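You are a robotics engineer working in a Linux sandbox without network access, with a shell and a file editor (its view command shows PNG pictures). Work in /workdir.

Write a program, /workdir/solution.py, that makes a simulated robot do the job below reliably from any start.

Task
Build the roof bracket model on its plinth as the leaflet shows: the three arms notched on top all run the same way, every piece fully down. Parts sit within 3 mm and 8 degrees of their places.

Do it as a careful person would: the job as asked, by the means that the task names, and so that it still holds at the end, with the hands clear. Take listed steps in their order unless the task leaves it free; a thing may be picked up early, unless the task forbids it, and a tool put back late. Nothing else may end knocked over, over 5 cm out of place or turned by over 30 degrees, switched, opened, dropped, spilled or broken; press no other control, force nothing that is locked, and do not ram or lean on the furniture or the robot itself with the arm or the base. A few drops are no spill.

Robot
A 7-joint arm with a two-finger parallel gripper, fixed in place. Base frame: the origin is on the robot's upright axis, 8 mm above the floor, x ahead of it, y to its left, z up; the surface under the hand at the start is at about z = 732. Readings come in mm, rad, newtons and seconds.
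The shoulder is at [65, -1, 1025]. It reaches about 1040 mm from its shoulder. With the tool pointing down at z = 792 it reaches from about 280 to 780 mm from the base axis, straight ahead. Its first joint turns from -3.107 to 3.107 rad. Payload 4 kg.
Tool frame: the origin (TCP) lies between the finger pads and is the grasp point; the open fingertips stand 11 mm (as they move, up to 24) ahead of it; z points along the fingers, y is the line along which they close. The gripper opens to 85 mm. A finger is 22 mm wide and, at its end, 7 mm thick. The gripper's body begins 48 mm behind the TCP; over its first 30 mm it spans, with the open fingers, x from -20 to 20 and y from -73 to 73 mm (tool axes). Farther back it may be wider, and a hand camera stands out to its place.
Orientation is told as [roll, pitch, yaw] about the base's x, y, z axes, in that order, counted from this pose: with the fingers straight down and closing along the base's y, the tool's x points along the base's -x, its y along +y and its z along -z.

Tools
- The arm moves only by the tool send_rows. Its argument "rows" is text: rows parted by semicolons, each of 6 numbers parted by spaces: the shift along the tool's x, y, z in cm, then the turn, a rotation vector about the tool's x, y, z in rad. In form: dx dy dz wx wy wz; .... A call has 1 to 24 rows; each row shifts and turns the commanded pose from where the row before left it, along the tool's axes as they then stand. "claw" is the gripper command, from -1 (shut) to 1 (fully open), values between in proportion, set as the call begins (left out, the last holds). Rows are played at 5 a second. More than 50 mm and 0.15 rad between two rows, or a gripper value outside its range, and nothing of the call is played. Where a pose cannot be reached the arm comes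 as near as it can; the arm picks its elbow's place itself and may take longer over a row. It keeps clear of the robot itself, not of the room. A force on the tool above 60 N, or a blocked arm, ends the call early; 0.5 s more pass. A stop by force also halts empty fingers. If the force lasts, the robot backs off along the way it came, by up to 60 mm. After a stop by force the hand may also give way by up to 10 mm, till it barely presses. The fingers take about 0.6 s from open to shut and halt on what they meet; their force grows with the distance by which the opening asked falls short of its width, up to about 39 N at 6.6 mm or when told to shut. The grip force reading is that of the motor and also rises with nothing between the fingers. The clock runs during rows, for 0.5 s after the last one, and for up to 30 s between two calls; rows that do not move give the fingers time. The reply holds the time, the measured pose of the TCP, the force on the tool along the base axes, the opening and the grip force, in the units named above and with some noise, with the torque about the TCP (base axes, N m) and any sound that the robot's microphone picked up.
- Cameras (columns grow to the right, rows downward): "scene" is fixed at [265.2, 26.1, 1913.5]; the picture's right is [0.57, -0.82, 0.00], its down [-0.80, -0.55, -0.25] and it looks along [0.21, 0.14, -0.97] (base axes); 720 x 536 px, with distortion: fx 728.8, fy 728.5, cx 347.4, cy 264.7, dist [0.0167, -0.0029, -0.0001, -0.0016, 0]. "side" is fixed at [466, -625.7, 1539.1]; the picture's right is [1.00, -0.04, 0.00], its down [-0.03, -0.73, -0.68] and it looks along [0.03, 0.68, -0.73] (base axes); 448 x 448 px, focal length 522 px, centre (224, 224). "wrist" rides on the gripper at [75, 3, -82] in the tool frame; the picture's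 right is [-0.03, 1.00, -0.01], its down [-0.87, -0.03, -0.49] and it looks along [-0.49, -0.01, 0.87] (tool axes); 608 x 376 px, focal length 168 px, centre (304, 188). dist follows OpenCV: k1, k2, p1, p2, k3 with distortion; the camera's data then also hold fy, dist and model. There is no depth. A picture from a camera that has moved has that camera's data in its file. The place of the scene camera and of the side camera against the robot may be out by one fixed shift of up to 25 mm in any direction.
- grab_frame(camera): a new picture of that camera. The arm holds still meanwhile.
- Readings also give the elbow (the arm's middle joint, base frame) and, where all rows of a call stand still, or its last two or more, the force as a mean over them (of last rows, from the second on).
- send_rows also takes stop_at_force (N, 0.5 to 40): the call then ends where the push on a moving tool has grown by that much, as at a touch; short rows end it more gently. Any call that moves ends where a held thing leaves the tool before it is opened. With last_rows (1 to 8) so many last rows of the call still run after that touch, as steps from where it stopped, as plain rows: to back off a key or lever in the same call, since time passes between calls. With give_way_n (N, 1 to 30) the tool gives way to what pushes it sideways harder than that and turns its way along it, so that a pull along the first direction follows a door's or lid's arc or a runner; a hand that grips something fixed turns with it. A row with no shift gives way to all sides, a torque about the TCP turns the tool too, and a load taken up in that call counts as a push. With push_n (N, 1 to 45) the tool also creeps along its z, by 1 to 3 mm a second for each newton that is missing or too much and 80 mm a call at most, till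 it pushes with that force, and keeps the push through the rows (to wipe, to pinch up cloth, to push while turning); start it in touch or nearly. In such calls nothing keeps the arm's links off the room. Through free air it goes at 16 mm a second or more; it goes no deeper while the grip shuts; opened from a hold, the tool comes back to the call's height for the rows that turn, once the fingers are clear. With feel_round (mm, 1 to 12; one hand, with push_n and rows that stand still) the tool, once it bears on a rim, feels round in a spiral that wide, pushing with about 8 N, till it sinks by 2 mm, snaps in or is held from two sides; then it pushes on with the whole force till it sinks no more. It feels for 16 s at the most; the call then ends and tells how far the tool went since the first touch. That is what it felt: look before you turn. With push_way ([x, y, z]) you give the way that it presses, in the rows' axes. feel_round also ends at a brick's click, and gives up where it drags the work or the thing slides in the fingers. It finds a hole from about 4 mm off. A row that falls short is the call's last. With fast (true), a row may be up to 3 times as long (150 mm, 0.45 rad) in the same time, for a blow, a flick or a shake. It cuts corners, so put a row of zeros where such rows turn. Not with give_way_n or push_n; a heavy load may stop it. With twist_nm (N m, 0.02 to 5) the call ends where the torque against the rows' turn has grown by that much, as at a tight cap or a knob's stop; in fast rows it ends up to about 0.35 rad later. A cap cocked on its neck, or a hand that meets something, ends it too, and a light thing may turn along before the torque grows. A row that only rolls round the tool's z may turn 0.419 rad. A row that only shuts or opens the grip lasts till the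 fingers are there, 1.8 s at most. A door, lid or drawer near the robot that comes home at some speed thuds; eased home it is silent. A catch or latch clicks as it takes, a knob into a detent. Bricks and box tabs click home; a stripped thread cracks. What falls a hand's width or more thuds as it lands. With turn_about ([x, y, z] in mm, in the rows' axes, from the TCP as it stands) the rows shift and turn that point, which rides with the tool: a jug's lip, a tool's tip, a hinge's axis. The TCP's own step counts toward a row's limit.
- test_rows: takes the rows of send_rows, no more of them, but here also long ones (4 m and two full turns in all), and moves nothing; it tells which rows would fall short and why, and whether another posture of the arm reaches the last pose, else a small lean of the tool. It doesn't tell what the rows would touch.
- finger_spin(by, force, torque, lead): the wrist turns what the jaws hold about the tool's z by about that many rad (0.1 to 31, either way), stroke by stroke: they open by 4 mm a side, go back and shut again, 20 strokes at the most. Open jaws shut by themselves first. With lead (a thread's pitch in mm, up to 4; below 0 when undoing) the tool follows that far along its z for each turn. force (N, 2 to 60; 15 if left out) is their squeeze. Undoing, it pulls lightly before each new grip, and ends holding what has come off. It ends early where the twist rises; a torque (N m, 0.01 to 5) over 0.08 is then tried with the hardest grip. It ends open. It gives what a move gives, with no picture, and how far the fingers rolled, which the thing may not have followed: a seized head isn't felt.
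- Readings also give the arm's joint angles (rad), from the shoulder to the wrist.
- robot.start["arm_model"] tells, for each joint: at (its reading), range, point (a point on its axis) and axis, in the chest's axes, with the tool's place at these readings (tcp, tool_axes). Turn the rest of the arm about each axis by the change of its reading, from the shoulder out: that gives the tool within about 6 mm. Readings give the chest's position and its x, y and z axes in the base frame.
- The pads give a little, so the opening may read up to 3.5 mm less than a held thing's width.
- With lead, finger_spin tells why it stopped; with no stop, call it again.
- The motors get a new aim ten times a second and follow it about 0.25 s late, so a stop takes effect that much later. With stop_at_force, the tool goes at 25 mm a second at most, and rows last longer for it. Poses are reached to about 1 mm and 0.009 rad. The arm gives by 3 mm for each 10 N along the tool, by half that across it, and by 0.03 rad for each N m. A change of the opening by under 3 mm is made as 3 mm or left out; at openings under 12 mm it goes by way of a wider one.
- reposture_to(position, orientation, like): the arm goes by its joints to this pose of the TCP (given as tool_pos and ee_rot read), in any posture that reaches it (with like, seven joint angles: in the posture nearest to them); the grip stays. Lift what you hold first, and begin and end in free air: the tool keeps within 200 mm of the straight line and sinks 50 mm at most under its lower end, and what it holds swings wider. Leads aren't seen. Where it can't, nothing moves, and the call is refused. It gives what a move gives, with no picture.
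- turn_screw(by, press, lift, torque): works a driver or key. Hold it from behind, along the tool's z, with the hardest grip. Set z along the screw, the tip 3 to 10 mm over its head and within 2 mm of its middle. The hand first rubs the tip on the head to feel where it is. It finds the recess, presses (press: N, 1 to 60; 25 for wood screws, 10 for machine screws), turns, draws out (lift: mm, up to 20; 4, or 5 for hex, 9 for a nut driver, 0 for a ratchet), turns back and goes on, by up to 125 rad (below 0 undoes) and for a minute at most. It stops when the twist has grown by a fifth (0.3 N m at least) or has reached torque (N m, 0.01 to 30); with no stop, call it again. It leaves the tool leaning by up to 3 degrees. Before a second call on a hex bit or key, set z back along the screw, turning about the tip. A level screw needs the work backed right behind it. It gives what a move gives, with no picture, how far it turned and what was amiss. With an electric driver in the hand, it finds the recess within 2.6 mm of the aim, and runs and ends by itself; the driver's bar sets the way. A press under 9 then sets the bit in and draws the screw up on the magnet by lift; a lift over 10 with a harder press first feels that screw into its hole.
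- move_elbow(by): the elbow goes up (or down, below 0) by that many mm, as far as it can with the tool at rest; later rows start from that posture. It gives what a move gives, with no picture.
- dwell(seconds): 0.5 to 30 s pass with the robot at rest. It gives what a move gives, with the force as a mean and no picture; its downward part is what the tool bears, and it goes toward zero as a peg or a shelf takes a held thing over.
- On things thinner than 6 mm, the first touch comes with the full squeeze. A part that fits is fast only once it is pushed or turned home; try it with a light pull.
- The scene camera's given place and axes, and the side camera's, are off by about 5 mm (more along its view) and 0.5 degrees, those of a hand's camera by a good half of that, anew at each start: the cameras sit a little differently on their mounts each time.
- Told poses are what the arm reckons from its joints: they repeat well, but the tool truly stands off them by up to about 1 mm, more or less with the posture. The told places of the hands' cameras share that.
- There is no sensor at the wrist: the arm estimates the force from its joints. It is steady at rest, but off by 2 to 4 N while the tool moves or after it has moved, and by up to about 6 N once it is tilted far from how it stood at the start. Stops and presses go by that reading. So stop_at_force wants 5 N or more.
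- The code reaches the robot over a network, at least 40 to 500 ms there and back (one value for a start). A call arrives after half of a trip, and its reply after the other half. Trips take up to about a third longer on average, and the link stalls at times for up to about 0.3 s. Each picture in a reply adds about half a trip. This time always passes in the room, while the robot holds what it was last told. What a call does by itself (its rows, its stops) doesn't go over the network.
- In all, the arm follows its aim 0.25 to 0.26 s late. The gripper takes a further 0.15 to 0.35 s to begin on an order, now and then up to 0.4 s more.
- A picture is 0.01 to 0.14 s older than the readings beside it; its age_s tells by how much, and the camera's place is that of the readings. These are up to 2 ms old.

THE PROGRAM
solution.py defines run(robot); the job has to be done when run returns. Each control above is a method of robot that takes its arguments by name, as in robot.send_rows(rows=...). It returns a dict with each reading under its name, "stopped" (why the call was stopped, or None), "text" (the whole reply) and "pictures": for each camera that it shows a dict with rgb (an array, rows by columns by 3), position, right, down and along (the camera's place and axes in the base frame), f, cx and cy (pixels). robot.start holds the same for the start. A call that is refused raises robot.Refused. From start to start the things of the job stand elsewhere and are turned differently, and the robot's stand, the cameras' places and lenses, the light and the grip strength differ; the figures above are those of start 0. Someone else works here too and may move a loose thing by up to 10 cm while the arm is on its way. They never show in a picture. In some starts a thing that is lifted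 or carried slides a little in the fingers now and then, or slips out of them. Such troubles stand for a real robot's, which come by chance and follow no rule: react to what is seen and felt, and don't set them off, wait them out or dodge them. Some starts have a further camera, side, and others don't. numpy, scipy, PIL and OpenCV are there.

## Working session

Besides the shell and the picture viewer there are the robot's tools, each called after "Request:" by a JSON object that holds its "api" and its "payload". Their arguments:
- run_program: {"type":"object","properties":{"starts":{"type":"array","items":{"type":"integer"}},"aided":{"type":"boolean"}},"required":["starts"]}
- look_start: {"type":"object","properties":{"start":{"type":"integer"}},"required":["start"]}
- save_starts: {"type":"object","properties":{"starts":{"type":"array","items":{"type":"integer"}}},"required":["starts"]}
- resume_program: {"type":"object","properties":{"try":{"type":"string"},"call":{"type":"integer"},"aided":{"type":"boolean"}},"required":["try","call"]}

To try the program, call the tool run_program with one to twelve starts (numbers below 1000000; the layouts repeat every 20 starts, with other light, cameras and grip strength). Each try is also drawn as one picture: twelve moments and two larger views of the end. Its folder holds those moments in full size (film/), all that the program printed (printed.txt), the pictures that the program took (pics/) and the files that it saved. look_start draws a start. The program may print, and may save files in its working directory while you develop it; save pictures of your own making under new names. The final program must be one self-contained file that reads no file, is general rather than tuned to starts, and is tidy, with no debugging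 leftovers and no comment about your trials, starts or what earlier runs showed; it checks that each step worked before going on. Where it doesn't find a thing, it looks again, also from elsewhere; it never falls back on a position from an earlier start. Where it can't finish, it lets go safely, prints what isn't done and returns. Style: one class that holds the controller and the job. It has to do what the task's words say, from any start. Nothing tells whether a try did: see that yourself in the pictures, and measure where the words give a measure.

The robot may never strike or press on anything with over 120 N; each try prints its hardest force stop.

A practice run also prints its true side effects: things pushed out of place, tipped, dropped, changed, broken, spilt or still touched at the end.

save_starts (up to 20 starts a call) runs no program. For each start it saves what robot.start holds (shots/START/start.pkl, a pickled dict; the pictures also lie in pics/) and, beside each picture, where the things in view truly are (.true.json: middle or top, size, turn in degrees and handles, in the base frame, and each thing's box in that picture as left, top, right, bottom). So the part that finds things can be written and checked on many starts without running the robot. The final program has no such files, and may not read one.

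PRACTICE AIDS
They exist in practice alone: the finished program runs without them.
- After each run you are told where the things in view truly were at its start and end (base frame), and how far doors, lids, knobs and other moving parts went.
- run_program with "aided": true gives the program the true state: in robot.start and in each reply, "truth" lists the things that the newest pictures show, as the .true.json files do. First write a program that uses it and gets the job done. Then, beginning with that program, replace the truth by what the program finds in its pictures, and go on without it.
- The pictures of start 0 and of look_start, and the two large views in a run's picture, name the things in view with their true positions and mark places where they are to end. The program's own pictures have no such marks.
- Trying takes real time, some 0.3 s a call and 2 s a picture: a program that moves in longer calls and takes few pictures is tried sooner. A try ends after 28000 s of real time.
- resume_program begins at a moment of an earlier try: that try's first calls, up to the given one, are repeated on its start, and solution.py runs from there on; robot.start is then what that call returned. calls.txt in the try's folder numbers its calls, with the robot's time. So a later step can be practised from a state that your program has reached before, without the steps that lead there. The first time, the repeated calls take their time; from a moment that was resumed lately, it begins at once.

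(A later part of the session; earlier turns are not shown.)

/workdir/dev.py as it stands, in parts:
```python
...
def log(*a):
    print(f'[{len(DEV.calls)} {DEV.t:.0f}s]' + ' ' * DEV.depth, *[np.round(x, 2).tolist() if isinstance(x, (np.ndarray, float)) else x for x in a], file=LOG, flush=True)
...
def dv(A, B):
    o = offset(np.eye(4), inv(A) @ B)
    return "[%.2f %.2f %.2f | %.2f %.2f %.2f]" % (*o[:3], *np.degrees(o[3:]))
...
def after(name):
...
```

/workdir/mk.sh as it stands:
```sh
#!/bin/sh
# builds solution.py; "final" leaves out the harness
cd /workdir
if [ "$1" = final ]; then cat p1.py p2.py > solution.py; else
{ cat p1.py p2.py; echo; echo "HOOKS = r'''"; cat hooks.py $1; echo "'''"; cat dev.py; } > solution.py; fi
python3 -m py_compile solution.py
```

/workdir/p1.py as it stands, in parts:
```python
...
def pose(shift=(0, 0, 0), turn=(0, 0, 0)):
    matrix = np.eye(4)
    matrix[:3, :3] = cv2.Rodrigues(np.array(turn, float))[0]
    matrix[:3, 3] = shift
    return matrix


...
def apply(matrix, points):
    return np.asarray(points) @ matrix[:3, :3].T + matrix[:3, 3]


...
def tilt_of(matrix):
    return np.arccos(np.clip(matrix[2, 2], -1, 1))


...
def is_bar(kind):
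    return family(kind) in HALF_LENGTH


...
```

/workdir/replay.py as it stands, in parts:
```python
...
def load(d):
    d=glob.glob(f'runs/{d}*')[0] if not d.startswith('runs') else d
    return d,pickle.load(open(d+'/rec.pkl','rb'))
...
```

View /workdir/v/a.png

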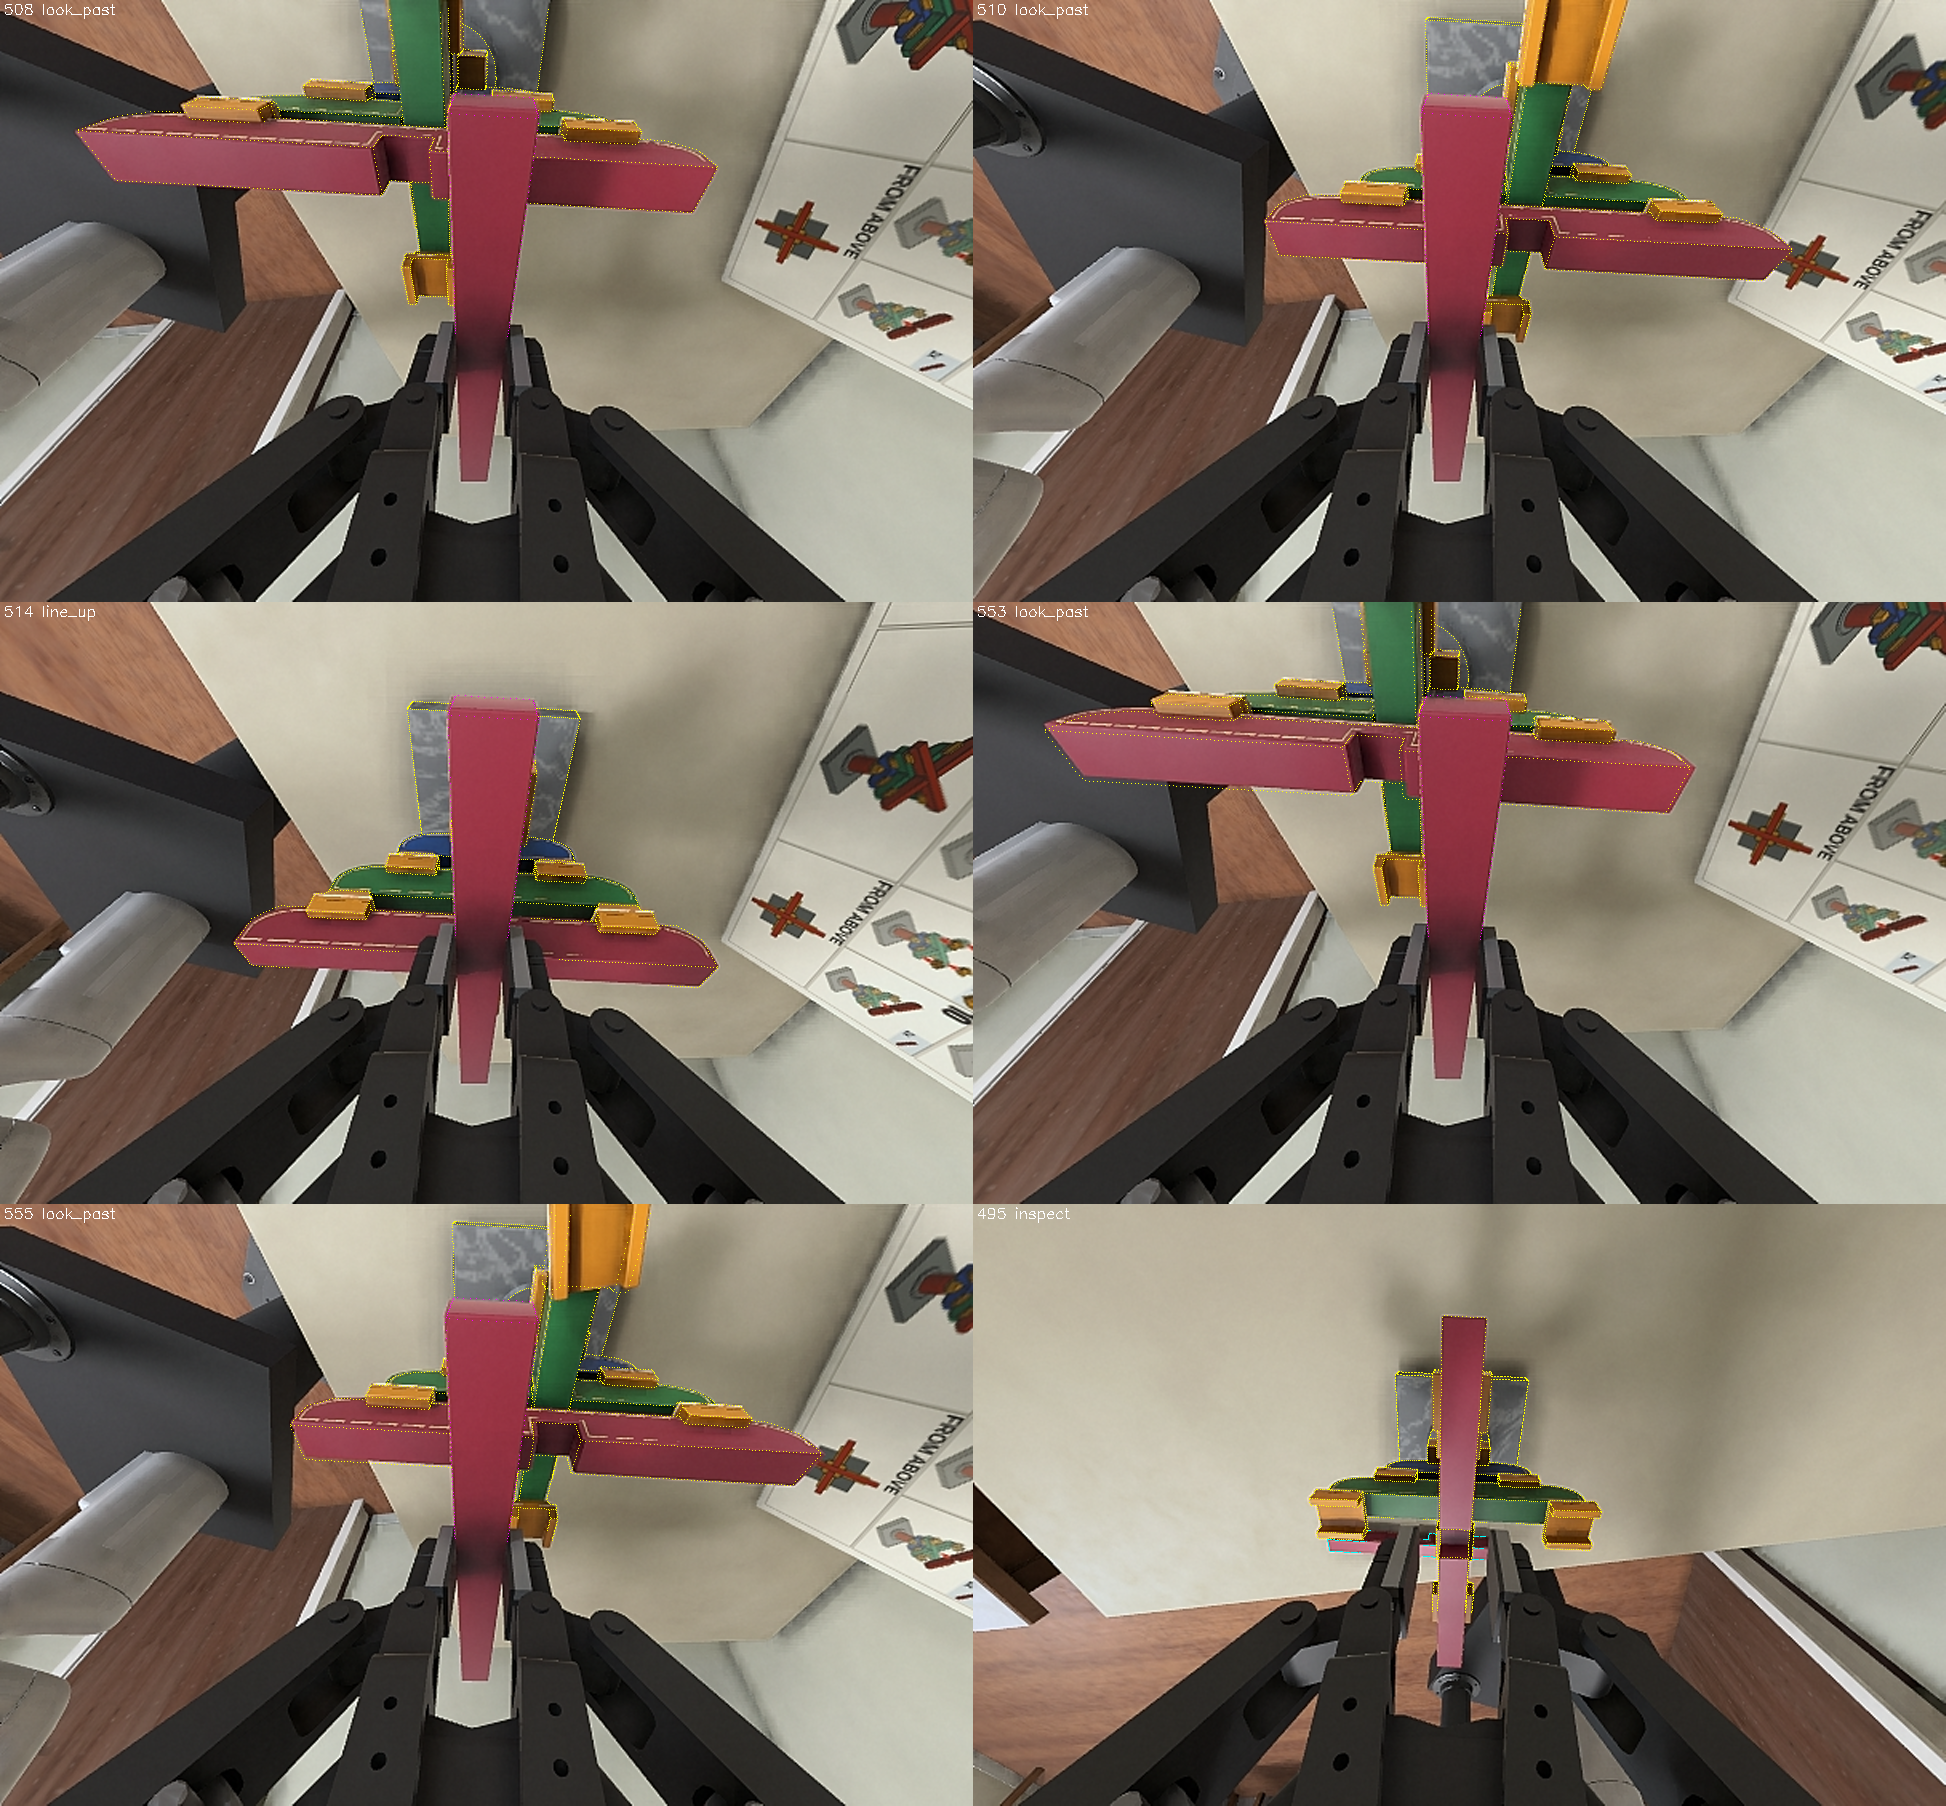

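```bash
cd /workdir && cat t2.py; cat calls.py | head -30; python3 calls.py 020_start8 514 556 | cut -c1-220
```

```text
# offline: state before a look -> Builder
from ov import *
exec(open('p2.py').read())
def at(run,call,when='before'):
    d,rec=load(run);L=min(rec['looks'],key=lambda L:abs(L['call']-call));S=L[when]
    if S['leaflet'] is None or L['who'][0]=='survey' or L['who'][1]=='survey':S=dict(next(x for x in rec['looks'] if x['before']['loose'])['before'],loose=[])
    b=Builder(Fake(d,rec));b.scale,b.table,b.camera_fix,b.tones,b.leaflet=S['scale'],S['table'],S['fix'],S['colour'],S['leaflet']
    if isinstance(b.tones,np.ndarray):b.tones=Record(table=b.tones,stone=np.float32([.9,1,1.1]))
    b.plinth=Record(**S['model'][0]);b.plan_places()
    for p in S['model'][1:]:
        min((q for q in b.places if q.kind==p['kind']),key=lambda q:norm((b.plinth.pose@q.pose-p['pose'])[:3,3])).piece=Record(**p)
    b.loose=[Record(**p,range=400,view=None,support=0) for p in S['loose']]
    b.held=S['held'] and Record(**S['held'],width=L['width']);b.tool=b.aim=L['tool'];b.width=L['width'];b.mount=inv(L['tool'])@L['told']
    b.half_view=L['centre'][1]/L['focal'];X=b.obstacles(b.model()+b.loose);b.table_outline=ConvexHull(X[X[:,2]<b.table+10,:2]).equations
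    return b,mkview(d,L,S['fix']),L
# python3 calls.py RUN from to : calls with the things that moved
from replay import *
d,rec=load(sys.argv[1]);a,b=int(sys.argv[2]),int(sys.argv[3]);last=None
for i,(n,k,r) in enumerate(rec['calls'],1):
    if isinstance(r,str):
        if a<=i<=b:print(i,n,r)
        continue
    T=[(t['name'][:11],*map(int,t['centre']),int(t['yaw']),t['tilt']) for t in r.get('truth') or []]
    if a<=i<=b:
        kk={x:(round(y,2) if isinstance(y,float) else y) for x,y in k.items() if x not in('rows','camera')}
        print(i,n[:5],len(k.get('rows','').split(';')),kk,*[r.get(x,'') for x in('t','tool_pos','wrist_force','grip_width')],(r.get('stopped') or '')[:30],[t for t in T if last and t not in last][:6])
    last=T or last
514 grab_ 1 {}      [('upper short', 381, 365, 858, -68, 0)]
515 send_ 4 {'stop_at_force': 7} 724.8 [365.9, 399.8, 973.6] [-0.2, -0.4, -1.0] 18.9  [('small beari', 312, 336, 916, 23, 0)]
516 send_ 2 {'stop_at_force': 7} 725.8 [366.0, 399.9, 971.9] [0.5, -0.7, -0.1] 18.9  []
517 send_ 9 {'stop_at_force': 8} 728.2 [365.6, 400.5, 963.9] [-0.3, 0.3, 4.2] 18.9  [('large cap b', 382, 365, 838, 22, 1), ('lower short', 381, 366, 858, -158, 2), ('upper short', 381, 366, 858, -68, 2), ('small beari',
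518 send_ 9 {'stop_at_force': 7} 730.3 [365.5, 400.0, 963.9] [-0.2, -0.2, 1.7] 18.9 stopped in row 7: the force on [('lower short', 381, 366, 858, -158, 1), ('upper short', 381, 366, 859, -68, 3), ('small beari', 364, 40
519 send_ 3 {} 731.5 [366.3, 399.3, 965.2] [0.6, 0.0, 1.2] 18.9  [('large cap b', 382, 365, 838, 22, 0), ('lower short', 381, 365, 858, -158, 0), ('upper short', 381, 365, 858, -68, 2), ('small beari', 311, 337, 916, 22,
520 send_ 6 {'stop_at_force': 7} 733.2 [365.4, 400.2, 971.7] [1.5, -0.9, -0.4] 18.9  [('large cap b', 382, 365, 837, 22, 0), ('upper short', 382, 365, 858, -68, 0), ('small beari', 365, 407, 878, 112, 0), ('small beari',
521 send_ 9 {'stop_at_force': 8} 735.6 [364.6, 401.3, 963.7] [1.3, 1.2, 5.1] 18.9  [('large cap b', 381, 365, 838, 22, 2), ('lower short', 381, 366, 858, -158, 2), ('upper short', 381, 366, 859, -68, 3), ('small beari', 
522 send_ 9 {'stop_at_force': 7} 737.7 [365.3, 400.7, 964.1] [0.9, -0.3, 2.0] 18.9 stopped in row 7: the force on [('large cap b', 382, 365, 838, 22, 1), ('lower short', 381, 366, 858, -158, 1), ('small beari', 310, 339,
523 send_ 3 {} 738.9 [365.4, 400.3, 965.4] [1.0, -0.6, -0.4] 18.9  [('lower short', 381, 365, 858, -158, 1), ('upper short', 381, 365, 858, -68, 2), ('small beari', 311, 338, 916, 22, 1), ('small beari', 365, 408, 877, 1
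524 send_ 6 {'stop_at_force': 7} 740.7 [365.9, 398.8, 971.4] [1.0, 0.0, -0.9] 18.9  [('large cap b', 382, 365, 837, 22, 0), ('lower short', 381, 365, 858, -158, 0), ('upper short', 382, 365, 858, -68, 0), ('small beari',
525 send_ 9 {'stop_at_force': 8} 743.1 [365.5, 400.2, 963.7] [0.1, 1.0, 4.6] 18.9  [('large cap b', 382, 365, 838, 22, 1), ('lower short', 381, 365, 858, -158, 1), ('upper short', 381, 366, 858, -69, 2), ('small beari', 
526 send_ 9 {'stop_at_force': 7} 744.9 [366.1, 399.9, 964.0] [-0.3, 1.3, 1.9] 18.9 stopped in row 6: the force on [('upper short', 381, 365, 858, -69, 2), ('small beari', 311, 339, 916, 22, 1), ('small beari', 365, 408, 
527 send_ 3 {} 746.1 [365.7, 398.4, 965.0] [0.8, 0.5, 0.6] 18.9  [('large cap b', 382, 364, 837, 22, 0), ('lower short', 381, 365, 858, -158, 0), ('upper short', 382, 365, 858, -69, 2), ('small beari', 311, 337, 916, 22,
528 send_ 6 {'stop_at_force': 7} 747.9 [365.2, 400.5, 971.2] [0.9, -1.0, -1.4] 18.9  [('upper short', 382, 364, 858, -69, 0), ('small beari', 311, 338, 917, 22, 1), ('small beari', 365, 406, 878, 111, 0), ('small beari',
529 send_ 9 {'stop_at_force': 8} 750.2 [365.2, 400.7, 963.9] [-0.9, 0.9, 5.0] 18.9  [('large cap b', 382, 365, 838, 22, 1), ('lower short', 381, 365, 858, -158, 1), ('upper short', 381, 365, 858, -69, 2), ('small beari',
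530 send_ 9 {'stop_at_force': 7} 752.4 [365.8, 401.0, 964.1] [1.0, -0.2, 1.2] 18.9 stopped in row 8: the force on [('small beari', 408, 298, 920, 113, 2), ('small beari', 451, 395, 917, 22, 1), ('upper long ', 381, 367, 
531 send_ 3 {} 753.6 [365.5, 399.4, 965.4] [0.5, -1.8, -1.1] 18.9  [('large cap b', 382, 364, 838, 22, 0), ('lower short', 381, 365, 858, -158, 0), ('upper short', 382, 365, 858, -68, 1), ('small beari', 312, 337, 916, 2
532 send_ 6 {'stop_at_force': 7} 755.4 [367.1, 399.9, 971.2] [-0.1, -0.3, -0.9] 18.9  [('large cap b', 382, 364, 837, 22, 0), ('lower short', 382, 365, 858, -158, 0), ('upper short', 382, 364, 858, -68, 0), ('small beari
533 send_ 9 {'stop_at_force': 8} 757.8 [366.2, 399.8, 964.1] [0.9, 1.4, 3.2] 18.9  [('large cap b', 382, 365, 838, 22, 1), ('lower short', 381, 365, 858, -158, 1), ('upper short', 382, 365, 858, -68, 2), ('small beari', 
534 send_ 9 {'stop_at_force': 7} 759.8 [366.7, 400.2, 964.3] [0.6, 0.6, 1.2] 18.9 stopped in row 7: the force on [('small beari', 311, 338, 917, 22, 1), ('small beari', 365, 408, 877, 112, 2), ('small beari', 409, 298, 9
535 send_ 3 {} 761.0 [366.9, 399.6, 965.6] [1.9, -1.1, 0.0] 18.9  [('large cap b', 382, 364, 837, 22, 0), ('lower short', 382, 365, 858, -158, 0), ('upper short', 382, 365, 858, -68, 1), ('small beari', 312, 337, 916, 22
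536 send_ 6 {'stop_at_force': 7} 762.8 [365.3, 401.4, 971.5] [1.1, -0.7, -1.0] 18.9  [('upper short', 382, 364, 858, -68, 0), ('small beari', 311, 338, 917, 22, 2), ('small beari', 365, 406, 878, 112, 0), ('small beari',
537 send_ 9 {'stop_at_force': 8} 765.4 [365.4, 401.1, 966.3] [0.6, -2.0, 2.3] 18.9 stopped in row 9: the force on [('lower short', 382, 365, 858, -158, 1), ('small beari', 311, 338, 916, 22, 1), ('small beari', 410, 296,
538 send_ 3 {} 766.5 [365.5, 401.1, 967.8] [0.6, -1.7, 0.5] 18.9  [('upper short', 382, 365, 858, -68, 0), ('small beari', 410, 296, 916, 113, 0), ('small beari', 451, 395, 916, 22, 1), ('small beari', 353, 435, 916, 122
539 send_ 5 {'stop_at_force': 7} 768.2 [367.3, 398.3, 971.8] [1.4, -0.2, 0.2] 18.9  [('lower short', 382, 365, 858, -158, 0), ('small beari', 311, 337, 916, 22, 0), ('small beari', 451, 394, 916, 22, 0), ('lower long ', 
540 send_ 9 {'stop_at_force': 8} 770.5 [366.2, 399.5, 963.9] [-0.1, 0.3, 4.8] 18.9  [('large cap b', 382, 365, 838, 22, 1), ('lower short', 381, 365, 858, -158, 1), ('upper short', 382, 365, 858, -68, 2), ('small beari',
541 send_ 9 {'stop_at_force': 7} 772.5 [366.5, 399.1, 964.1] [2.2, 1.0, 2.2] 18.9 stopped in row 7: the force on [('small beari', 408, 297, 919, 113, 2), ('small beari', 451, 395, 917, 22, 1), ('lower long ', 381, 366, 8
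542 send_ 3 {} 773.7 [366.9, 398.4, 965.2] [1.5, -0.1, 0.9] 18.9  [('large cap b', 382, 364, 837, 22, 0), ('lower short', 382, 365, 858, -158, 0), ('upper short', 382, 365, 858, -68, 1), ('small beari', 312, 337, 916, 22
543 send_ 6 {'stop_at_force': 7} 775.5 [365.8, 398.0, 971.9] [-0.6, -1.5, -0.2] 18.9  [('upper short', 382, 364, 858, -68, 0), ('small beari', 312, 336, 916, 22, 0), ('small beari', 365, 406, 878, 112, 0), ('small beari'
544 send_ 9 {'stop_at_force': 8} 777.9 [365.0, 400.0, 963.9] [-0.7, 0.3, 4.8] 18.9  [('large cap b', 382, 365, 838, 22, 1), ('lower short', 381, 365, 858, -158, 1), ('upper short', 382, 365, 858, -69, 2), ('small beari',
545 send_ 9 {'stop_at_force': 7} 779.8 [365.4, 399.9, 964.1] [0.3, 0.3, 2.0] 18.9 stopped in row 7: the force on [('small beari', 311, 339, 917, 22, 1), ('small beari', 407, 297, 920, 113, 2), ('upper long ', 381, 367, 8
546 send_ 3 {} 781.0 [365.1, 398.6, 965.0] [0.9, -1.4, 0.3] 18.9  [('large cap b', 382, 364, 838, 22, 0), ('lower short', 382, 365, 858, -158, 0), ('upper short', 382, 365, 858, -68, 1), ('small beari', 311, 337, 916, 22
547 send_ 6 {'stop_at_force': 7} 782.8 [366.4, 400.3, 971.6] [-0.1, -1.3, -0.7] 18.9  [('large cap b', 382, 364, 837, 22, 0), ('lower short', 382, 364, 858, -158, 0), ('upper short', 382, 364, 858, -68, 0), ('small beari
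548 send_ 9 {'stop_at_force': 8} 785.2 [365.9, 401.6, 964.0] [0.0, 0.8, 4.6] 18.9  [('large cap b', 382, 365, 838, 22, 1), ('lower short', 382, 365, 858, -158, 1), ('upper short', 382, 365, 858, -68, 2), ('small beari', 
549 send_ 9 {'stop_at_force': 7} 787.0 [365.9, 401.6, 964.1] [1.3, -0.8, 1.8] 18.9 stopped in row 6: the force on [('lower short', 381, 365, 858, -158, 1), ('upper short', 382, 365, 858, -69, 2), ('small beari', 365, 408
550 send_ 3 {} 788.1 [366.3, 400.6, 965.3] [1.0, -0.7, -0.3] 18.9  [('large cap b', 382, 364, 838, 22, 0), ('lower short', 382, 365, 858, -158, 1), ('upper short', 382, 364, 858, -68, 1), ('small beari', 311, 338, 916, 2
551 send_ 6 {} 789.9 [366.2, 400.3, 988.4] [0.5, -0.3, -0.9] 18.9  [('large cap b', 382, 364, 837, 22, 0), ('lower short', 382, 364, 858, -158, 0), ('upper short', 382, 364, 858, -68, 0), ('small beari', 312, 338, 916, 2
552 send_ 5 {} 791.5 [427.3, 335.6, 1006.7] [0.4, -0.4, -1.3] 18.9  []
553 grab_ 1 {}      []
554 send_ 4 {} 793.2 [355.1, 342.6, 1006.3] [0.5, 0.2, -0.5] 18.9  []
555 grab_ 1 {}      []
556 send_ 4 {} 794.9 [381.1, 358.6, 1055.9] [-0.1, -0.8, -1.1] 18.9  []
```

```bash
cd /workdir && cat > trk.py <<'E'
# python3 trk.py RUN from to x y z : truth of the thing nearest a spot, over calls
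from replay import *
import numpy as np
d,rec=load(sys.argv[1]);a,b=int(sys.argv[2]),int(sys.argv[3]);P=np.array(sys.argv[4:],float).reshape(-1,3);last=None
for i,(n,k,r) in enumerate(rec['calls'],1):
    if a<=i<=b and not isinstance(r,str) and r.get('truth'):
        T=[min(r['truth'],key=lambda t:np.linalg.norm(t['centre']-p)) for p in P]
        s=[(*map(int,t['centre']),int(t['yaw']),t['tilt']) for t in T]
        if s!=last:print(i,r.get('tool_pos'),r.get('ee_rot'),s)
        last=s
E
python3 trk.py 020_start8 505 556 354 435 916 409 295 916; python3 ov.py 020_start8 3 4 crop=240,0,420,200 510 514 555
```

```text
505 [215.8, 385.1, 830.0] [0.0, -0.281, -1.194] [(353, 435, 916, 113, 0), (410, 295, 916, 113, 0)]
517 [365.6, 400.5, 963.9] [-0.005, -0.279, -1.173] [(352, 437, 914, 113, 2), (408, 297, 920, 112, 2)]
518 [365.5, 400.0, 963.9] [0.0, -0.281, -1.175] [(352, 437, 915, 116, 3), (408, 297, 921, 112, 3)]
519 [366.3, 399.3, 965.2] [0.002, -0.29, -1.175] [(353, 436, 916, 116, 3), (408, 296, 919, 112, 2)]
520 [365.4, 400.2, 971.7] [-0.005, -0.298, -1.173] [(353, 435, 916, 116, 0), (409, 295, 916, 112, 0)]
521 [364.6, 401.3, 963.7] [-0.003, -0.292, -1.173] [(352, 438, 914, 116, 1), (407, 298, 921, 112, 2)]
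522 [365.3, 400.7, 964.1] [-0.002, -0.29, -1.173] [(352, 438, 914, 117, 2), (407, 298, 921, 112, 1)]
523 [365.4, 400.3, 965.4] [0.0, -0.296, -1.174] [(353, 437, 915, 117, 3), (408, 297, 919, 112, 2)]
524 [365.9, 398.8, 971.4] [0.0, -0.296, -1.172] [(354, 435, 916, 117, 0), (409, 295, 916, 113, 0)]
525 [365.5, 400.2, 963.7] [0.0, -0.29, -1.181] [(352, 437, 915, 118, 2), (407, 298, 920, 112, 1)]
526 [366.1, 399.9, 964.0] [0.0, -0.291, -1.181] [(353, 437, 915, 119, 2), (407, 297, 920, 112, 2)]
527 [365.7, 398.4, 965.0] [0.0, -0.295, -1.182] [(353, 436, 916, 119, 4), (407, 296, 919, 112, 2)]
528 [365.2, 400.5, 971.2] [-0.002, -0.295, -1.173] [(354, 435, 916, 119, 0), (409, 295, 916, 112, 0)]
529 [365.2, 400.7, 963.9] [0.0, -0.288, -1.173] [(352, 437, 915, 119, 1), (407, 298, 920, 113, 2)]
530 [365.8, 401.0, 964.1] [-0.002, -0.29, -1.173] [(353, 437, 915, 120, 1), (408, 298, 920, 113, 2)]
531 [365.5, 399.4, 965.4] [-0.002, -0.291, -1.173] [(353, 436, 916, 120, 3), (408, 296, 918, 113, 1)]
532 [367.1, 399.9, 971.2] [-0.002, -0.291, -1.173] [(354, 435, 916, 120, 0), (409, 295, 916, 112, 0)]
533 [366.2, 399.8, 964.1] [-0.002, -0.285, -1.173] [(352, 436, 915, 121, 2), (408, 297, 920, 113, 1)]
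534 [366.7, 400.2, 964.3] [0.002, -0.286, -1.175] [(353, 437, 915, 122, 2), (409, 298, 920, 113, 2)]
535 [366.9, 399.6, 965.6] [-0.006, -0.297, -1.173] [(353, 435, 916, 121, 0), (410, 296, 918, 113, 1)]
536 [365.3, 401.4, 971.5] [-0.005, -0.295, -1.173] [(353, 435, 916, 122, 0), (410, 296, 916, 113, 0)]
537 [365.4, 401.1, 966.3] [-0.005, -0.3, -1.182] [(353, 435, 917, 122, 1), (410, 296, 916, 113, 1)]
538 [365.5, 401.1, 967.8] [-0.005, -0.297, -1.182] [(353, 435, 916, 122, 0), (410, 296, 916, 113, 0)]
540 [366.2, 399.5, 963.9] [-0.007, -0.281, -1.171] [(352, 436, 915, 122, 2), (408, 297, 919, 113, 1)]
541 [366.5, 399.1, 964.1] [-0.005, -0.279, -1.171] [(352, 436, 915, 122, 2), (408, 297, 919, 113, 2)]
542 [366.9, 398.4, 965.2] [-0.005, -0.283, -1.171] [(353, 435, 916, 122, 2), (409, 296, 918, 113, 1)]
543 [365.8, 398.0, 971.9] [-0.003, -0.291, -1.173] [(353, 435, 916, 122, 0), (410, 295, 916, 112, 0)]
544 [365.0, 400.0, 963.9] [0.0, -0.288, -1.18] [(353, 436, 915, 122, 2), (407, 297, 920, 112, 1)]
545 [365.4, 399.9, 964.1] [0.003, -0.287, -1.182] [(353, 437, 915, 123, 2), (407, 297, 920, 113, 2)]
546 [365.1, 398.6, 965.0] [-0.002, -0.29, -1.174] [(353, 435, 916, 123, 4), (408, 296, 919, 112, 1)]
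547 [366.4, 400.3, 971.6] [-0.01, -0.292, -1.173] [(354, 435, 916, 122, 0), (408, 295, 916, 112, 0)]
548 [365.9, 401.6, 964.0] [-0.009, -0.288, -1.171] [(353, 437, 915, 123, 1), (408, 298, 920, 113, 2)]
549 [365.9, 401.6, 964.1] [-0.005, -0.288, -1.173] [(353, 437, 915, 123, 1), (408, 298, 921, 113, 2)]
550 [366.3, 400.6, 965.3] [-0.003, -0.297, -1.173] [(354, 436, 916, 124, 0), (409, 296, 918, 113, 1)]
551 [366.2, 400.3, 988.4] [-0.004, -0.295, -1.171] [(354, 435, 916, 124, 0), (409, 295, 916, 113, 0)]
```

View /workdir/v/a.png

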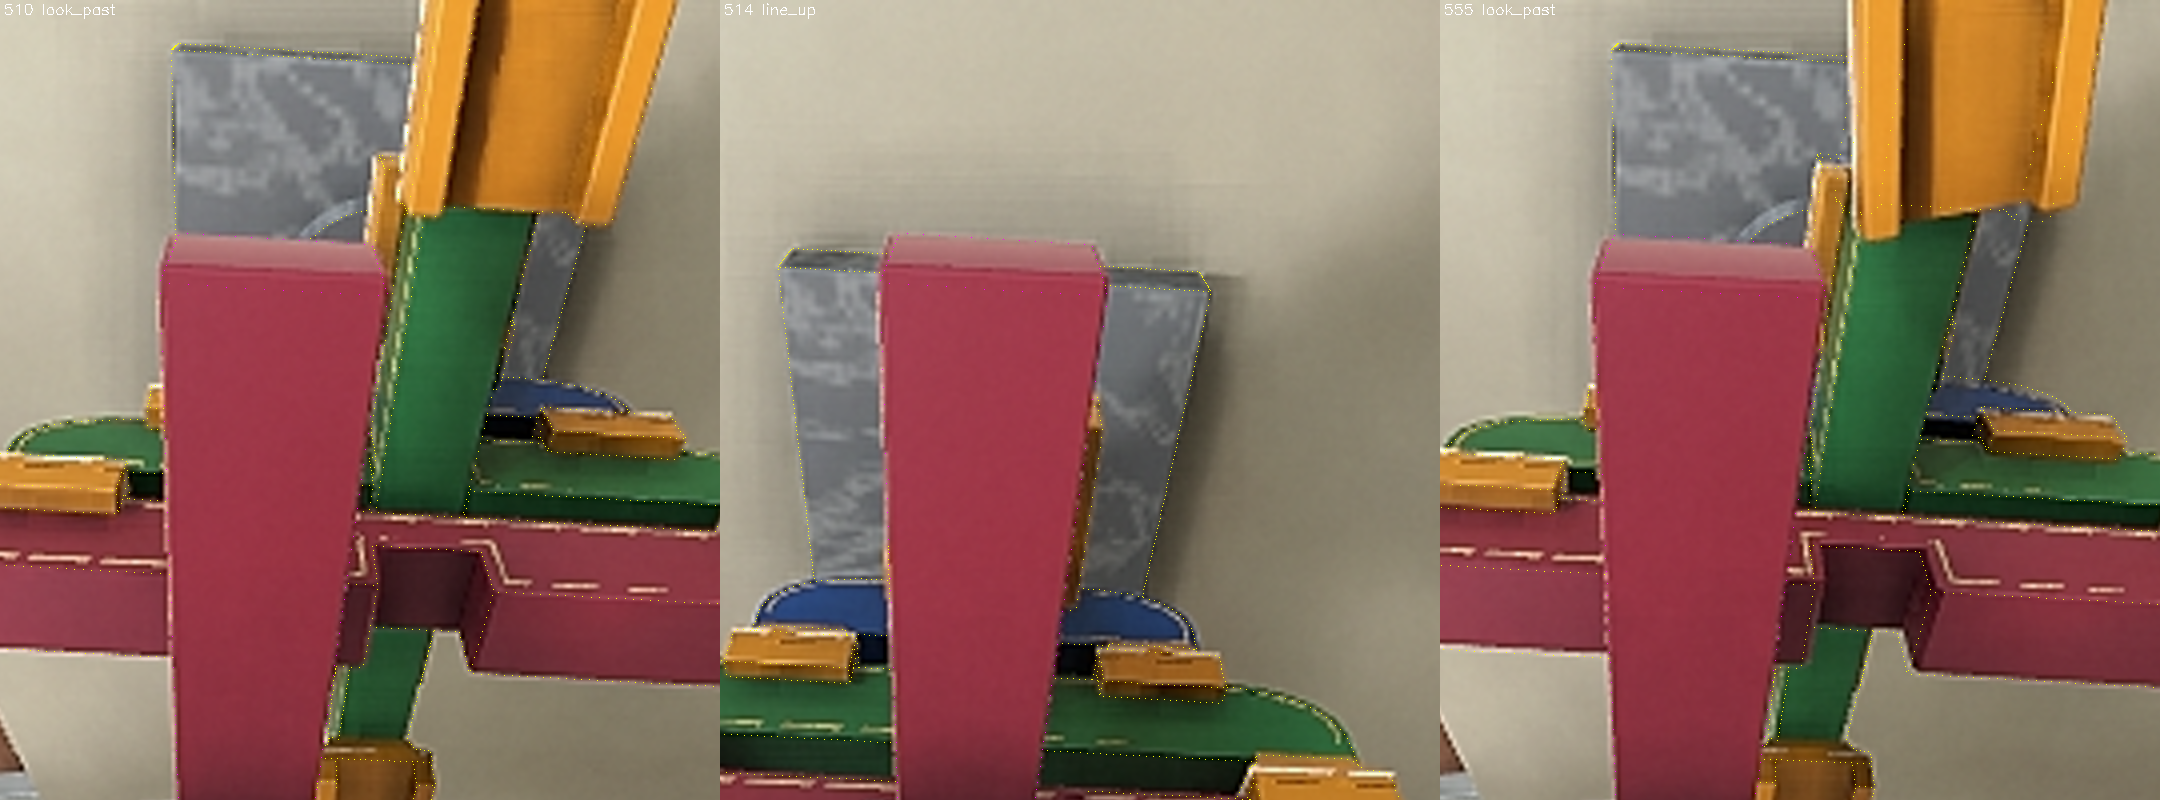

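```bash
cd /workdir && cat > gap.py <<'E'
# python3 gap.py RUN... : believed lateral offsets of bars in block slots on the way down
from ov import *
import glob
Z=np.diag([-1.0,1,-1,1])
def toolof(r):return pose(r['tool_pos'],Rotation.from_euler('xyz',r['ee_rot']).as_rotvec())@Z
for run in sorted(sum([glob.glob(f'runs/{p}*') for p in sys.argv[1:]],[])):
    run=run[5:];d,rec=load(run)
    for L in rec['looks']:
        if L['who'][-1]!='line_up':continue
        H=L['before']['held'];k=H['kind']
        if not is_bar(k) or 'short' in k:continue
        S=L['after'];c=L['call'];out=[];sc=S['scale']
        bl=[p['pose'] for p in S['model'] if p['kind']=='block'][-4:]
        for n,kw,r in rec['calls'][c:c+4]:
            if isinstance(r,str) or 'tool_pos' not in r or 'stop_at_force' not in kw:break
            B=toolof(r)@H['grip'];rel=sorted([inv(B)@p for p in bl],key=lambda m:m[0,3]);
            if H['grip'][0,0]<0:rel=rel[::-1]
            ys=[apply(m,[(-15.7*sc,0,21.5*sc),(15.7*sc,0,21.5*sc)]) for m in (rel[3],rel[0])]
            out.append((np.round([y[:,2].mean() for y in ys],1).tolist(),np.round(np.concatenate([y[np.argsort(y[:,0]),1] for y in ys]),2).tolist(),r['wrist_force'][2],bool(r['stopped'])))
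        if len(out)>=3:print(run,c,k.ljust(10),'tilt%3.0f'%(180-np.degrees(tilt_of(L['tool']))),out[1][1],'|',*out[2][:3],'CAUGHT' if len(out)<4 or out[3][0][0]<5 else '')
E
python3 gap.py 016 020
```

```text
016_start1 309 lower long tilt  5 [-0.58, -0.85, -0.72, -1.4] | [4.5, 4.3] [-0.46, -0.73, -0.6, -1.28] 1.9 
016_start1 333 upper long tilt  1 [-0.13, -0.4, 0.19, 0.15] | [4.5, 4.3] [-0.2, -0.47, 0.11, 0.08] -0.1 
016_start1 486 lower beam tilt  0 [0.11, 0.02, -0.41, -0.76] | [4.4, 4.8] [0.37, 0.28, -0.15, -0.5] -0.6 
016_start1 510 upper beam tilt  1 [0.85, 0.63, 0.2, 0.07] | [3.9, 3.7] [0.87, 0.65, 0.22, 0.09] -0.2 
016_start2 507 lower long tilt  1 [0.41, 0.0, 0.23, -0.5] | [3.7, 3.0] [0.49, 0.09, 0.31, -0.41] 1.0 
016_start2 531 upper long tilt  0 [-0.03, 0.53, 0.12, -0.35] | [4.4, 4.1] [-0.74, -0.19, -0.59, -1.06] 1.1 
016_start2 672 lower beam tilt  0 [-0.42, -0.61, -0.37, -0.56] | [4.5, 4.1] [-0.43, -0.62, -0.38, -0.57] -0.4 
016_start2 702 upper beam tilt  0 [-0.5, -1.16, 0.2, -0.01] | [4.5, 4.6] [-0.47, -1.07, -0.12, -0.26] 1.6 
016_start4 296 lower long tilt  0 [0.24, 0.24, 0.43, 0.91] | [4.3, 4.2] [-0.6, -0.59, -0.41, 0.07] 0.2 
016_start4 322 upper long tilt  0 [-0.34, -0.03, -0.1, -0.37] | [2.9, 3.2] [-0.83, -0.52, -0.59, -0.86] 1.3 
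016_start4 456 lower beam tilt  0 [0.33, -0.05, 0.93, 0.43] | [4.5, 4.6] [0.02, -0.36, 0.62, 0.12] 0.8 
016_start4 481 upper beam tilt  0 [-0.23, -0.15, -1.3, -0.79] | [3.0, 3.6] [0.06, 0.08, -0.72, -0.26] 1.6 
020_start10 303 lower long tilt  1 [-0.06, -0.09, -0.56, -0.28] | [4.4, 3.4] [-0.32, -0.35, -0.81, -0.53] 1.5 
020_start10 330 upper long tilt  0 [0.29, 0.2, 0.12, -0.15] | [4.6, 5.8] [-0.16, -0.25, -0.32, -0.6] 0.3 
020_start10 526 lower beam tilt 16 [-0.4, 0.52, 0.08, -0.18] | [4.1, 5.0] [-0.49, 0.42, -0.01, -0.27] 0.0 
020_start11 341 lower long tilt  1 [-0.27, -0.24, -0.01, -0.03] | [4.9, 5.1] [-0.16, -0.14, 0.09, 0.07] 1.2 
020_start11 368 upper long tilt  0 [0.13, -0.42, 0.1, 0.34] | [4.6, 4.2] [0.29, -0.26, 0.26, 0.5] -0.7 
020_start11 532 lower beam tilt  1 [0.75, 0.47, 1.68, 1.53] | [4.0, 3.3] [0.68, 0.39, 1.61, 1.46] 0.7 
020_start11 559 upper beam tilt  0 [0.34, 0.72, 0.84, 0.73] | [4.9, 5.8] [0.07, 0.46, 0.58, 0.47] 0.6 
020_start3 280 lower long tilt  1 [-0.83, -0.31, -0.58, -0.6] | [3.5, 2.8] [-1.01, -0.23, -1.59, -1.34] -0.6 
020_start3 308 upper long tilt  8 [0.36, -0.24, -0.4, 0.16] | [4.2, 3.8] [0.47, -0.14, -0.31, 0.23] -0.6 
020_start3 461 lower beam tilt 16 [-0.02, -0.27, 0.62, 0.62] | [4.1, 4.2] [0.1, -0.16, 0.73, 0.74] -1.2 
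020_start3 519 upper beam tilt 10 [-0.28, -0.29, 0.16, 0.46] | [2.9, 1.0] [0.06, 0.24, -0.54, -0.04] 2.6 CAUGHT
020_start5 301 lower long tilt  1 [0.41, 0.29, -0.13, 0.48] | [4.6, 4.2] [0.38, 0.26, -0.16, 0.44] 0.6 
020_start5 329 upper long tilt  0 [-0.71, -0.77, -0.33, -0.46] | [4.9, 5.0] [-0.37, -0.44, 0.01, -0.13] -0.5 
020_start5 492 lower beam tilt  1 [-0.13, -0.1, -0.79, -0.72] | [4.9, 4.2] [-0.2, -0.17, -0.86, -0.79] -0.8 
020_start5 520 upper beam tilt  1 [0.41, 0.07, -0.06, 0.21] | [5.5, 4.7] [1.15, 0.82, 0.68, 0.96] 0.6 
020_start6 313 lower long tilt  0 [0.46, 0.23, -0.18, 0.0] | [4.6, 4.1] [0.24, -0.27, 0.48, 0.38] -0.3 
020_start6 340 upper long tilt  0 [-0.18, -0.43, 0.04, -0.13] | [5.2, 4.6] [-0.8, -1.06, -0.58, -0.76] -2.3 
020_start6 519 lower beam tilt  1 [-0.23, 0.11, -0.12, -0.1] | [4.0, 4.5] [-0.12, 0.22, -0.01, 0.01] -1.9 
020_start6 573 upper beam tilt  1 [0.35, 0.62, 1.4, 1.89] | [4.5, 4.6] [0.9, 0.88, 0.48, 0.68] -1.6 
020_start7 301 lower long tilt  1 [0.18, 0.33, -0.49, -0.3] | [4.1, 3.2] [0.55, 0.41, 0.79, 0.69] -0.3 
020_start7 337 upper long tilt  2 [-0.8, -0.08, -0.26, -0.27] | [4.7, 4.0] [-0.39, 0.37, 0.26, 0.28] -0.5 
020_start7 722 lower beam tilt  3 [-0.2, 0.37, -1.16, -1.19] | [3.9, 4.1] [-0.19, 0.38, -1.15, -1.18] 0.2 
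020_start7 751 upper beam tilt  0 [-1.54, -1.67, -1.19, -0.63] | [4.4, 4.9] [-1.21, -1.37, -1.03, -0.49] -0.7 
020_start8 281 lower long tilt  1 [-0.42, -0.32, -0.11, -0.26] | [4.3, 4.0] [-0.5, -0.4, -0.19, -0.34] 0.6 
020_start8 309 upper long tilt  7 [-0.14, -0.28, -0.02, 0.29] | [4.6, 4.5] [-0.33, -0.47, -0.22, 0.1] -0.6 
020_start8 487 lower beam tilt  2 [-0.57, -0.45, -0.43, -0.64] | [4.5, 3.4] [-0.77, -0.65, -0.63, -0.84] 0.6 
020_start8 514 upper beam tilt 17 [-1.29, -1.11, -0.62, -0.18] | [1.7, 3.4] [-1.53, -1.32, -0.98, -0.52] 4.2 CAUGHT
020_start9 301 lower long tilt  1 [0.07, 0.62, -0.06, 0.28] | [5.1, 3.7] [0.08, 0.64, -0.05, 0.29] 1.4 
020_start9 328 upper long tilt  1 [-0.95, -0.39, -1.09, -1.67] | [5.0, 4.5] [-0.79, -0.22, -0.92, -1.5] 1.7 
020_start9 582 lower beam tilt  0 [-0.09, 0.1, -0.82, -1.17] | [5.3, 4.9] [0.58, 0.77, -0.15, -0.49] 0.2 
020_start9 610 upper beam tilt 17 [-0.07, -0.06, -0.21, -1.15] | [4.4, 4.1] [0.17, 0.18, 0.03, -0.91] -0.1 
```

```bash
cd /workdir && cat replay.py; cat > x1.py <<'E'
@after('creep')
def _(b, goal, *a):
    r = yield
    if b.held and is_bar(b.held.kind):
        g = b.held.grip
        log('   creep', b.held.kind, 'aim-goal', dv(goal @ g, b.aim @ g), 'tool-goal', dv(goal @ g, b.tool @ g), 'tool-aim', dv(b.aim @ g, b.tool @ g), len(b.lags))
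E
./mk.sh x1.py; (timeout 500 python3 replay.py 020_start8 >/dev/null 2>&1; grep creep /tmp/rlog.txt | awk -F'[[ ]' '$2>270 && $2<525' | cut -c1-220 | sed 's/ [0-9]*s\] *creep//' )
```

```text
# python3 replay.py RUNDIR [old] : replays recorded replies through solution.py (or the run's own copy); log in /tmp/rlog.txt
import sys,pickle,cv2,glob
def load(d):
    d=glob.glob(f'runs/{d}*')[0] if not d.startswith('runs') else d
    return d,pickle.load(open(d+'/rec.pkl','rb'))
import functools
@functools.lru_cache(99)
def files(d):
    rec=load(d)[1];g=[i+1 for i,c in enumerate(rec['calls']) if c[0]=='grab_frame']
    f=sorted(glob.glob(d+'/pics/*.png'),key=lambda x:int(x.split('/')[-1].split('_')[0]))
    return dict(zip(g,f[len(f)-len(g):]))
def img(d,call,cam='wrist'): return cv2.imread(files(d)[call] if call else f'{d}/pics/000_{cam}.png')[...,::-1].copy()
class Fake:
    class Refused(Exception):pass
    def __init__(s,d,rec):
        s.d,s.rec,s.i=d,rec,0;s.start=rec['start']
        for c,p in s.start['pictures'].items():p['rgb']=img(d,0,c)
    def __getattr__(s,name):
        def call(**kw):
            n,k,r=s.rec['calls'][s.i];s.i+=1
            if n!=name:raise KeyError(f'out of sync at {s.i}')
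            if isinstance(r,str):raise s.Refused(r)
            r=dict(r);r['pictures']={c:dict(p,rgb=img(s.d,s.i,c)) for c,p in r['pictures'].items()}
            return r
        return call
if __name__=='__main__':
    d,rec=load(sys.argv[1]);G=dict(LOGNAME='/tmp/rlog.txt',RECNAME='/tmp/rec.pkl')
    exec(compile(open(d+'/solution.py' if len(sys.argv)>2 else 'solution.py').read(),'solution.py','exec'),G);G['run'](Fake(d,rec))
[279 lower long aim-goal [0.38 -0.65 -0.20 | 0.00 0.00 0.08] tool-goal [-0.35 0.15 0.17 | 0.13 -0.04 0.01] tool-aim [-0.72 0.80 0.37 | 0.13 -0.04 -0.07] 2
[280 lower long aim-goal [0.54 -0.68 -0.27 | 0.00 0.00 0.08] tool-goal [-0.05 0.35 0.37 | 0.13 -0.04 0.01] tool-aim [-0.58 1.03 0.64 | 0.13 -0.04 -0.07] 3
[282 lower long aim-goal [0.56 -0.76 -0.38 | 0.00 0.00 0.08] tool-goal [-0.15 0.39 -0.23 | 0.14 -0.04 0.02] tool-aim [-0.71 1.15 0.15 | 0.14 -0.04 -0.06] 4
[283 lower long aim-goal [0.60 -0.83 -0.32 | 0.00 0.00 0.07] tool-goal [-0.09 0.26 0.77 | 0.14 -0.04 0.02] tool-aim [-0.70 1.09 1.09 | 0.14 -0.04 -0.05] 5
[284 lower long aim-goal [0.63 -0.86 -0.47 | 0.00 0.00 0.07] tool-goal [-0.06 0.35 0.17 | 0.14 -0.04 0.02] tool-aim [-0.68 1.21 0.64 | 0.14 -0.04 -0.05] 6
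[285 lower long aim-goal [0.65 -0.90 -0.49 | 0.00 0.00 0.06] tool-goal [-0.40 -0.18 4.62 | 0.02 -0.04 -0.20] tool-aim [-1.04 0.72 5.11 | 0.02 -0.04 -0.26] 7
[307 upper long aim-goal [0.58 0.23 -0.36 | 0.00 -0.00 -0.04] tool-goal [-0.22 -0.27 -0.01 | 0.38 0.08 0.07] tool-aim [-0.80 -0.50 0.35 | 0.38 0.08 0.11] 2
[308 upper long aim-goal [0.65 0.47 -0.34 | 0.00 -0.00 -0.07] tool-goal [-0.22 0.27 0.29 | 0.38 0.08 0.07] tool-aim [-0.87 -0.20 0.63 | 0.38 0.08 0.14] 3
[310 upper long aim-goal [0.70 0.46 -0.42 | 0.00 -0.00 -0.09] tool-goal [-0.15 -0.17 -0.26 | 0.36 0.18 0.05] tool-aim [-0.85 -0.63 0.17 | 0.36 0.18 0.14] 4
[311 upper long aim-goal [0.71 0.56 -0.35 | 0.00 -0.00 -0.10] tool-goal [-0.02 -0.11 0.24 | 0.36 0.18 0.05] tool-aim [-0.73 -0.67 0.59 | 0.36 0.18 0.15] 5
[312 upper long aim-goal [0.69 0.62 -0.38 | 0.00 -0.00 -0.11] tool-goal [-0.67 0.15 -0.37 | 0.36 0.18 0.05] tool-aim [-1.36 -0.47 0.01 | 0.36 0.18 0.15] 6
[313 upper long aim-goal [-0.35 -0.23 5.38 | 0.36 0.18 -0.16] tool-goal [-0.35 -0.23 5.38 | 0.36 0.18 -0.16] tool-aim [0.00 0.00 0.00 | 0.00 -0.00 0.00] 0
[462 lower beam aim-goal [1.27 1.56 2.84 | 0.00 -0.00 0.20] tool-goal [0.05 0.47 -1.92 | 0.21 0.35 -0.19] tool-aim [-1.22 -1.08 -4.76 | 0.21 0.35 -0.40] 2
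[463 lower beam aim-goal [0.85 -0.02 7.71 | 0.15 0.07 0.20] tool-goal [0.85 -0.02 7.71 | 0.15 0.07 0.20] tool-aim [0.00 0.00 0.00 | -0.00 0.00 0.00] 0
[485 lower beam aim-goal [-0.80 -0.71 1.24 | -0.00 -0.00 0.11] tool-goal [-0.18 0.57 0.43 | 0.00 0.31 -0.02] tool-aim [0.62 1.28 -0.81 | 0.00 0.31 -0.13] 2
[486 lower beam aim-goal [-0.81 -0.97 1.13 | -0.00 -0.00 0.12] tool-goal [-1.02 0.47 -0.34 | 0.00 0.37 -0.02] tool-aim [-0.20 1.43 -1.47 | 0.00 0.37 -0.13] 3
[488 lower beam aim-goal [-0.58 -1.11 1.30 | -0.00 -0.00 0.12] tool-goal [-0.81 0.49 0.65 | -0.00 0.32 -0.04] tool-aim [-0.24 1.60 -0.65 | -0.00 0.32 -0.16] 4
[489 lower beam aim-goal [-0.43 -1.23 1.19 | -0.00 -0.00 0.13] tool-goal [-0.42 0.47 0.79 | -0.00 0.20 -0.04] tool-aim [0.01 1.70 -0.40 | -0.00 0.20 -0.17] 5
[490 lower beam aim-goal [-0.38 -1.32 1.06 | -0.00 -0.00 0.14] tool-goal [-0.20 0.67 0.25 | -0.00 0.32 -0.04] tool-aim [0.18 1.99 -0.81 | -0.00 0.32 -0.17] 6
[491 lower beam aim-goal [0.09 0.24 4.30 | -0.00 0.15 -0.09] tool-goal [0.09 0.24 4.30 | -0.00 0.15 -0.09] tool-aim [0.00 0.00 0.00 | -0.00 0.00 -0.00] 0
[512 upper beam aim-goal [0.01 -1.29 0.06 | 0.00 -0.00 -0.15] tool-goal [-0.44 0.64 -0.30 | 0.12 0.42 0.07] tool-aim [-0.46 1.93 -0.36 | 0.12 0.42 0.22] 2
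[513 upper beam aim-goal [0.08 -1.54 0.32 | 0.00 -0.00 -0.18] tool-goal [-0.07 0.24 0.82 | 0.01 0.30 0.05] tool-aim [-0.15 1.78 0.50 | 0.01 0.30 0.23] 3
[515 upper beam aim-goal [0.04 -1.61 0.13 | 0.00 -0.00 -0.20] tool-goal [-0.34 0.09 0.01 | 0.05 0.38 0.15] tool-aim [-0.39 1.70 -0.12 | 0.05 0.38 0.34] 4
[516 upper beam aim-goal [0.06 -1.63 0.18 | 0.00 -0.00 -0.23] tool-goal [-0.29 -0.09 0.31 | -0.00 0.38 0.16] tool-aim [-0.35 1.54 0.13 | -0.01 0.38 0.40] 5
[517 upper beam aim-goal [0.06 -1.61 0.17 | 0.00 -0.00 -0.26] tool-goal [1.05 0.21 1.90 | 0.17 -0.54 0.11] tool-aim [0.98 1.82 1.72 | 0.17 -0.54 0.38] 6
[518 upper beam aim-goal [0.46 1.06 9.91 | -0.11 -0.43 -0.10] tool-goal [0.46 1.06 9.91 | -0.11 -0.43 -0.10] tool-aim [0.00 0.00 0.00 | 0.00 -0.00 0.00] 0
[520 upper beam aim-goal [0.76 0.40 0.56 | 0.00 -0.00 -0.03] tool-goal [-0.70 0.49 0.23 | 0.16 0.55 0.11] tool-aim [-1.46 0.09 -0.33 | 0.16 0.55 0.14] 2
[521 upper beam aim-goal [0.90 0.23 0.62 | 0.00 -0.00 -0.08] tool-goal [0.86 0.72 2.19 | 0.05 0.20 0.15] tool-aim [-0.05 0.49 1.57 | 0.05 0.20 0.22] 3
[522 upper beam aim-goal [0.83 1.00 10.46 | -0.00 0.09 -0.02] tool-goal [0.83 1.00 10.46 | -0.00 0.09 -0.02] tool-aim [-0.00 0.00 0.00 | 0.00 -0.00 0.00] 0
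[524 upper beam aim-goal [0.33 -0.06 0.56 | -0.00 0.00 0.02] tool-goal [-0.51 0.29 -0.15 | -0.12 0.43 0.25] tool-aim [-0.83 0.35 -0.71 | -0.12 0.43 0.23] 2
```

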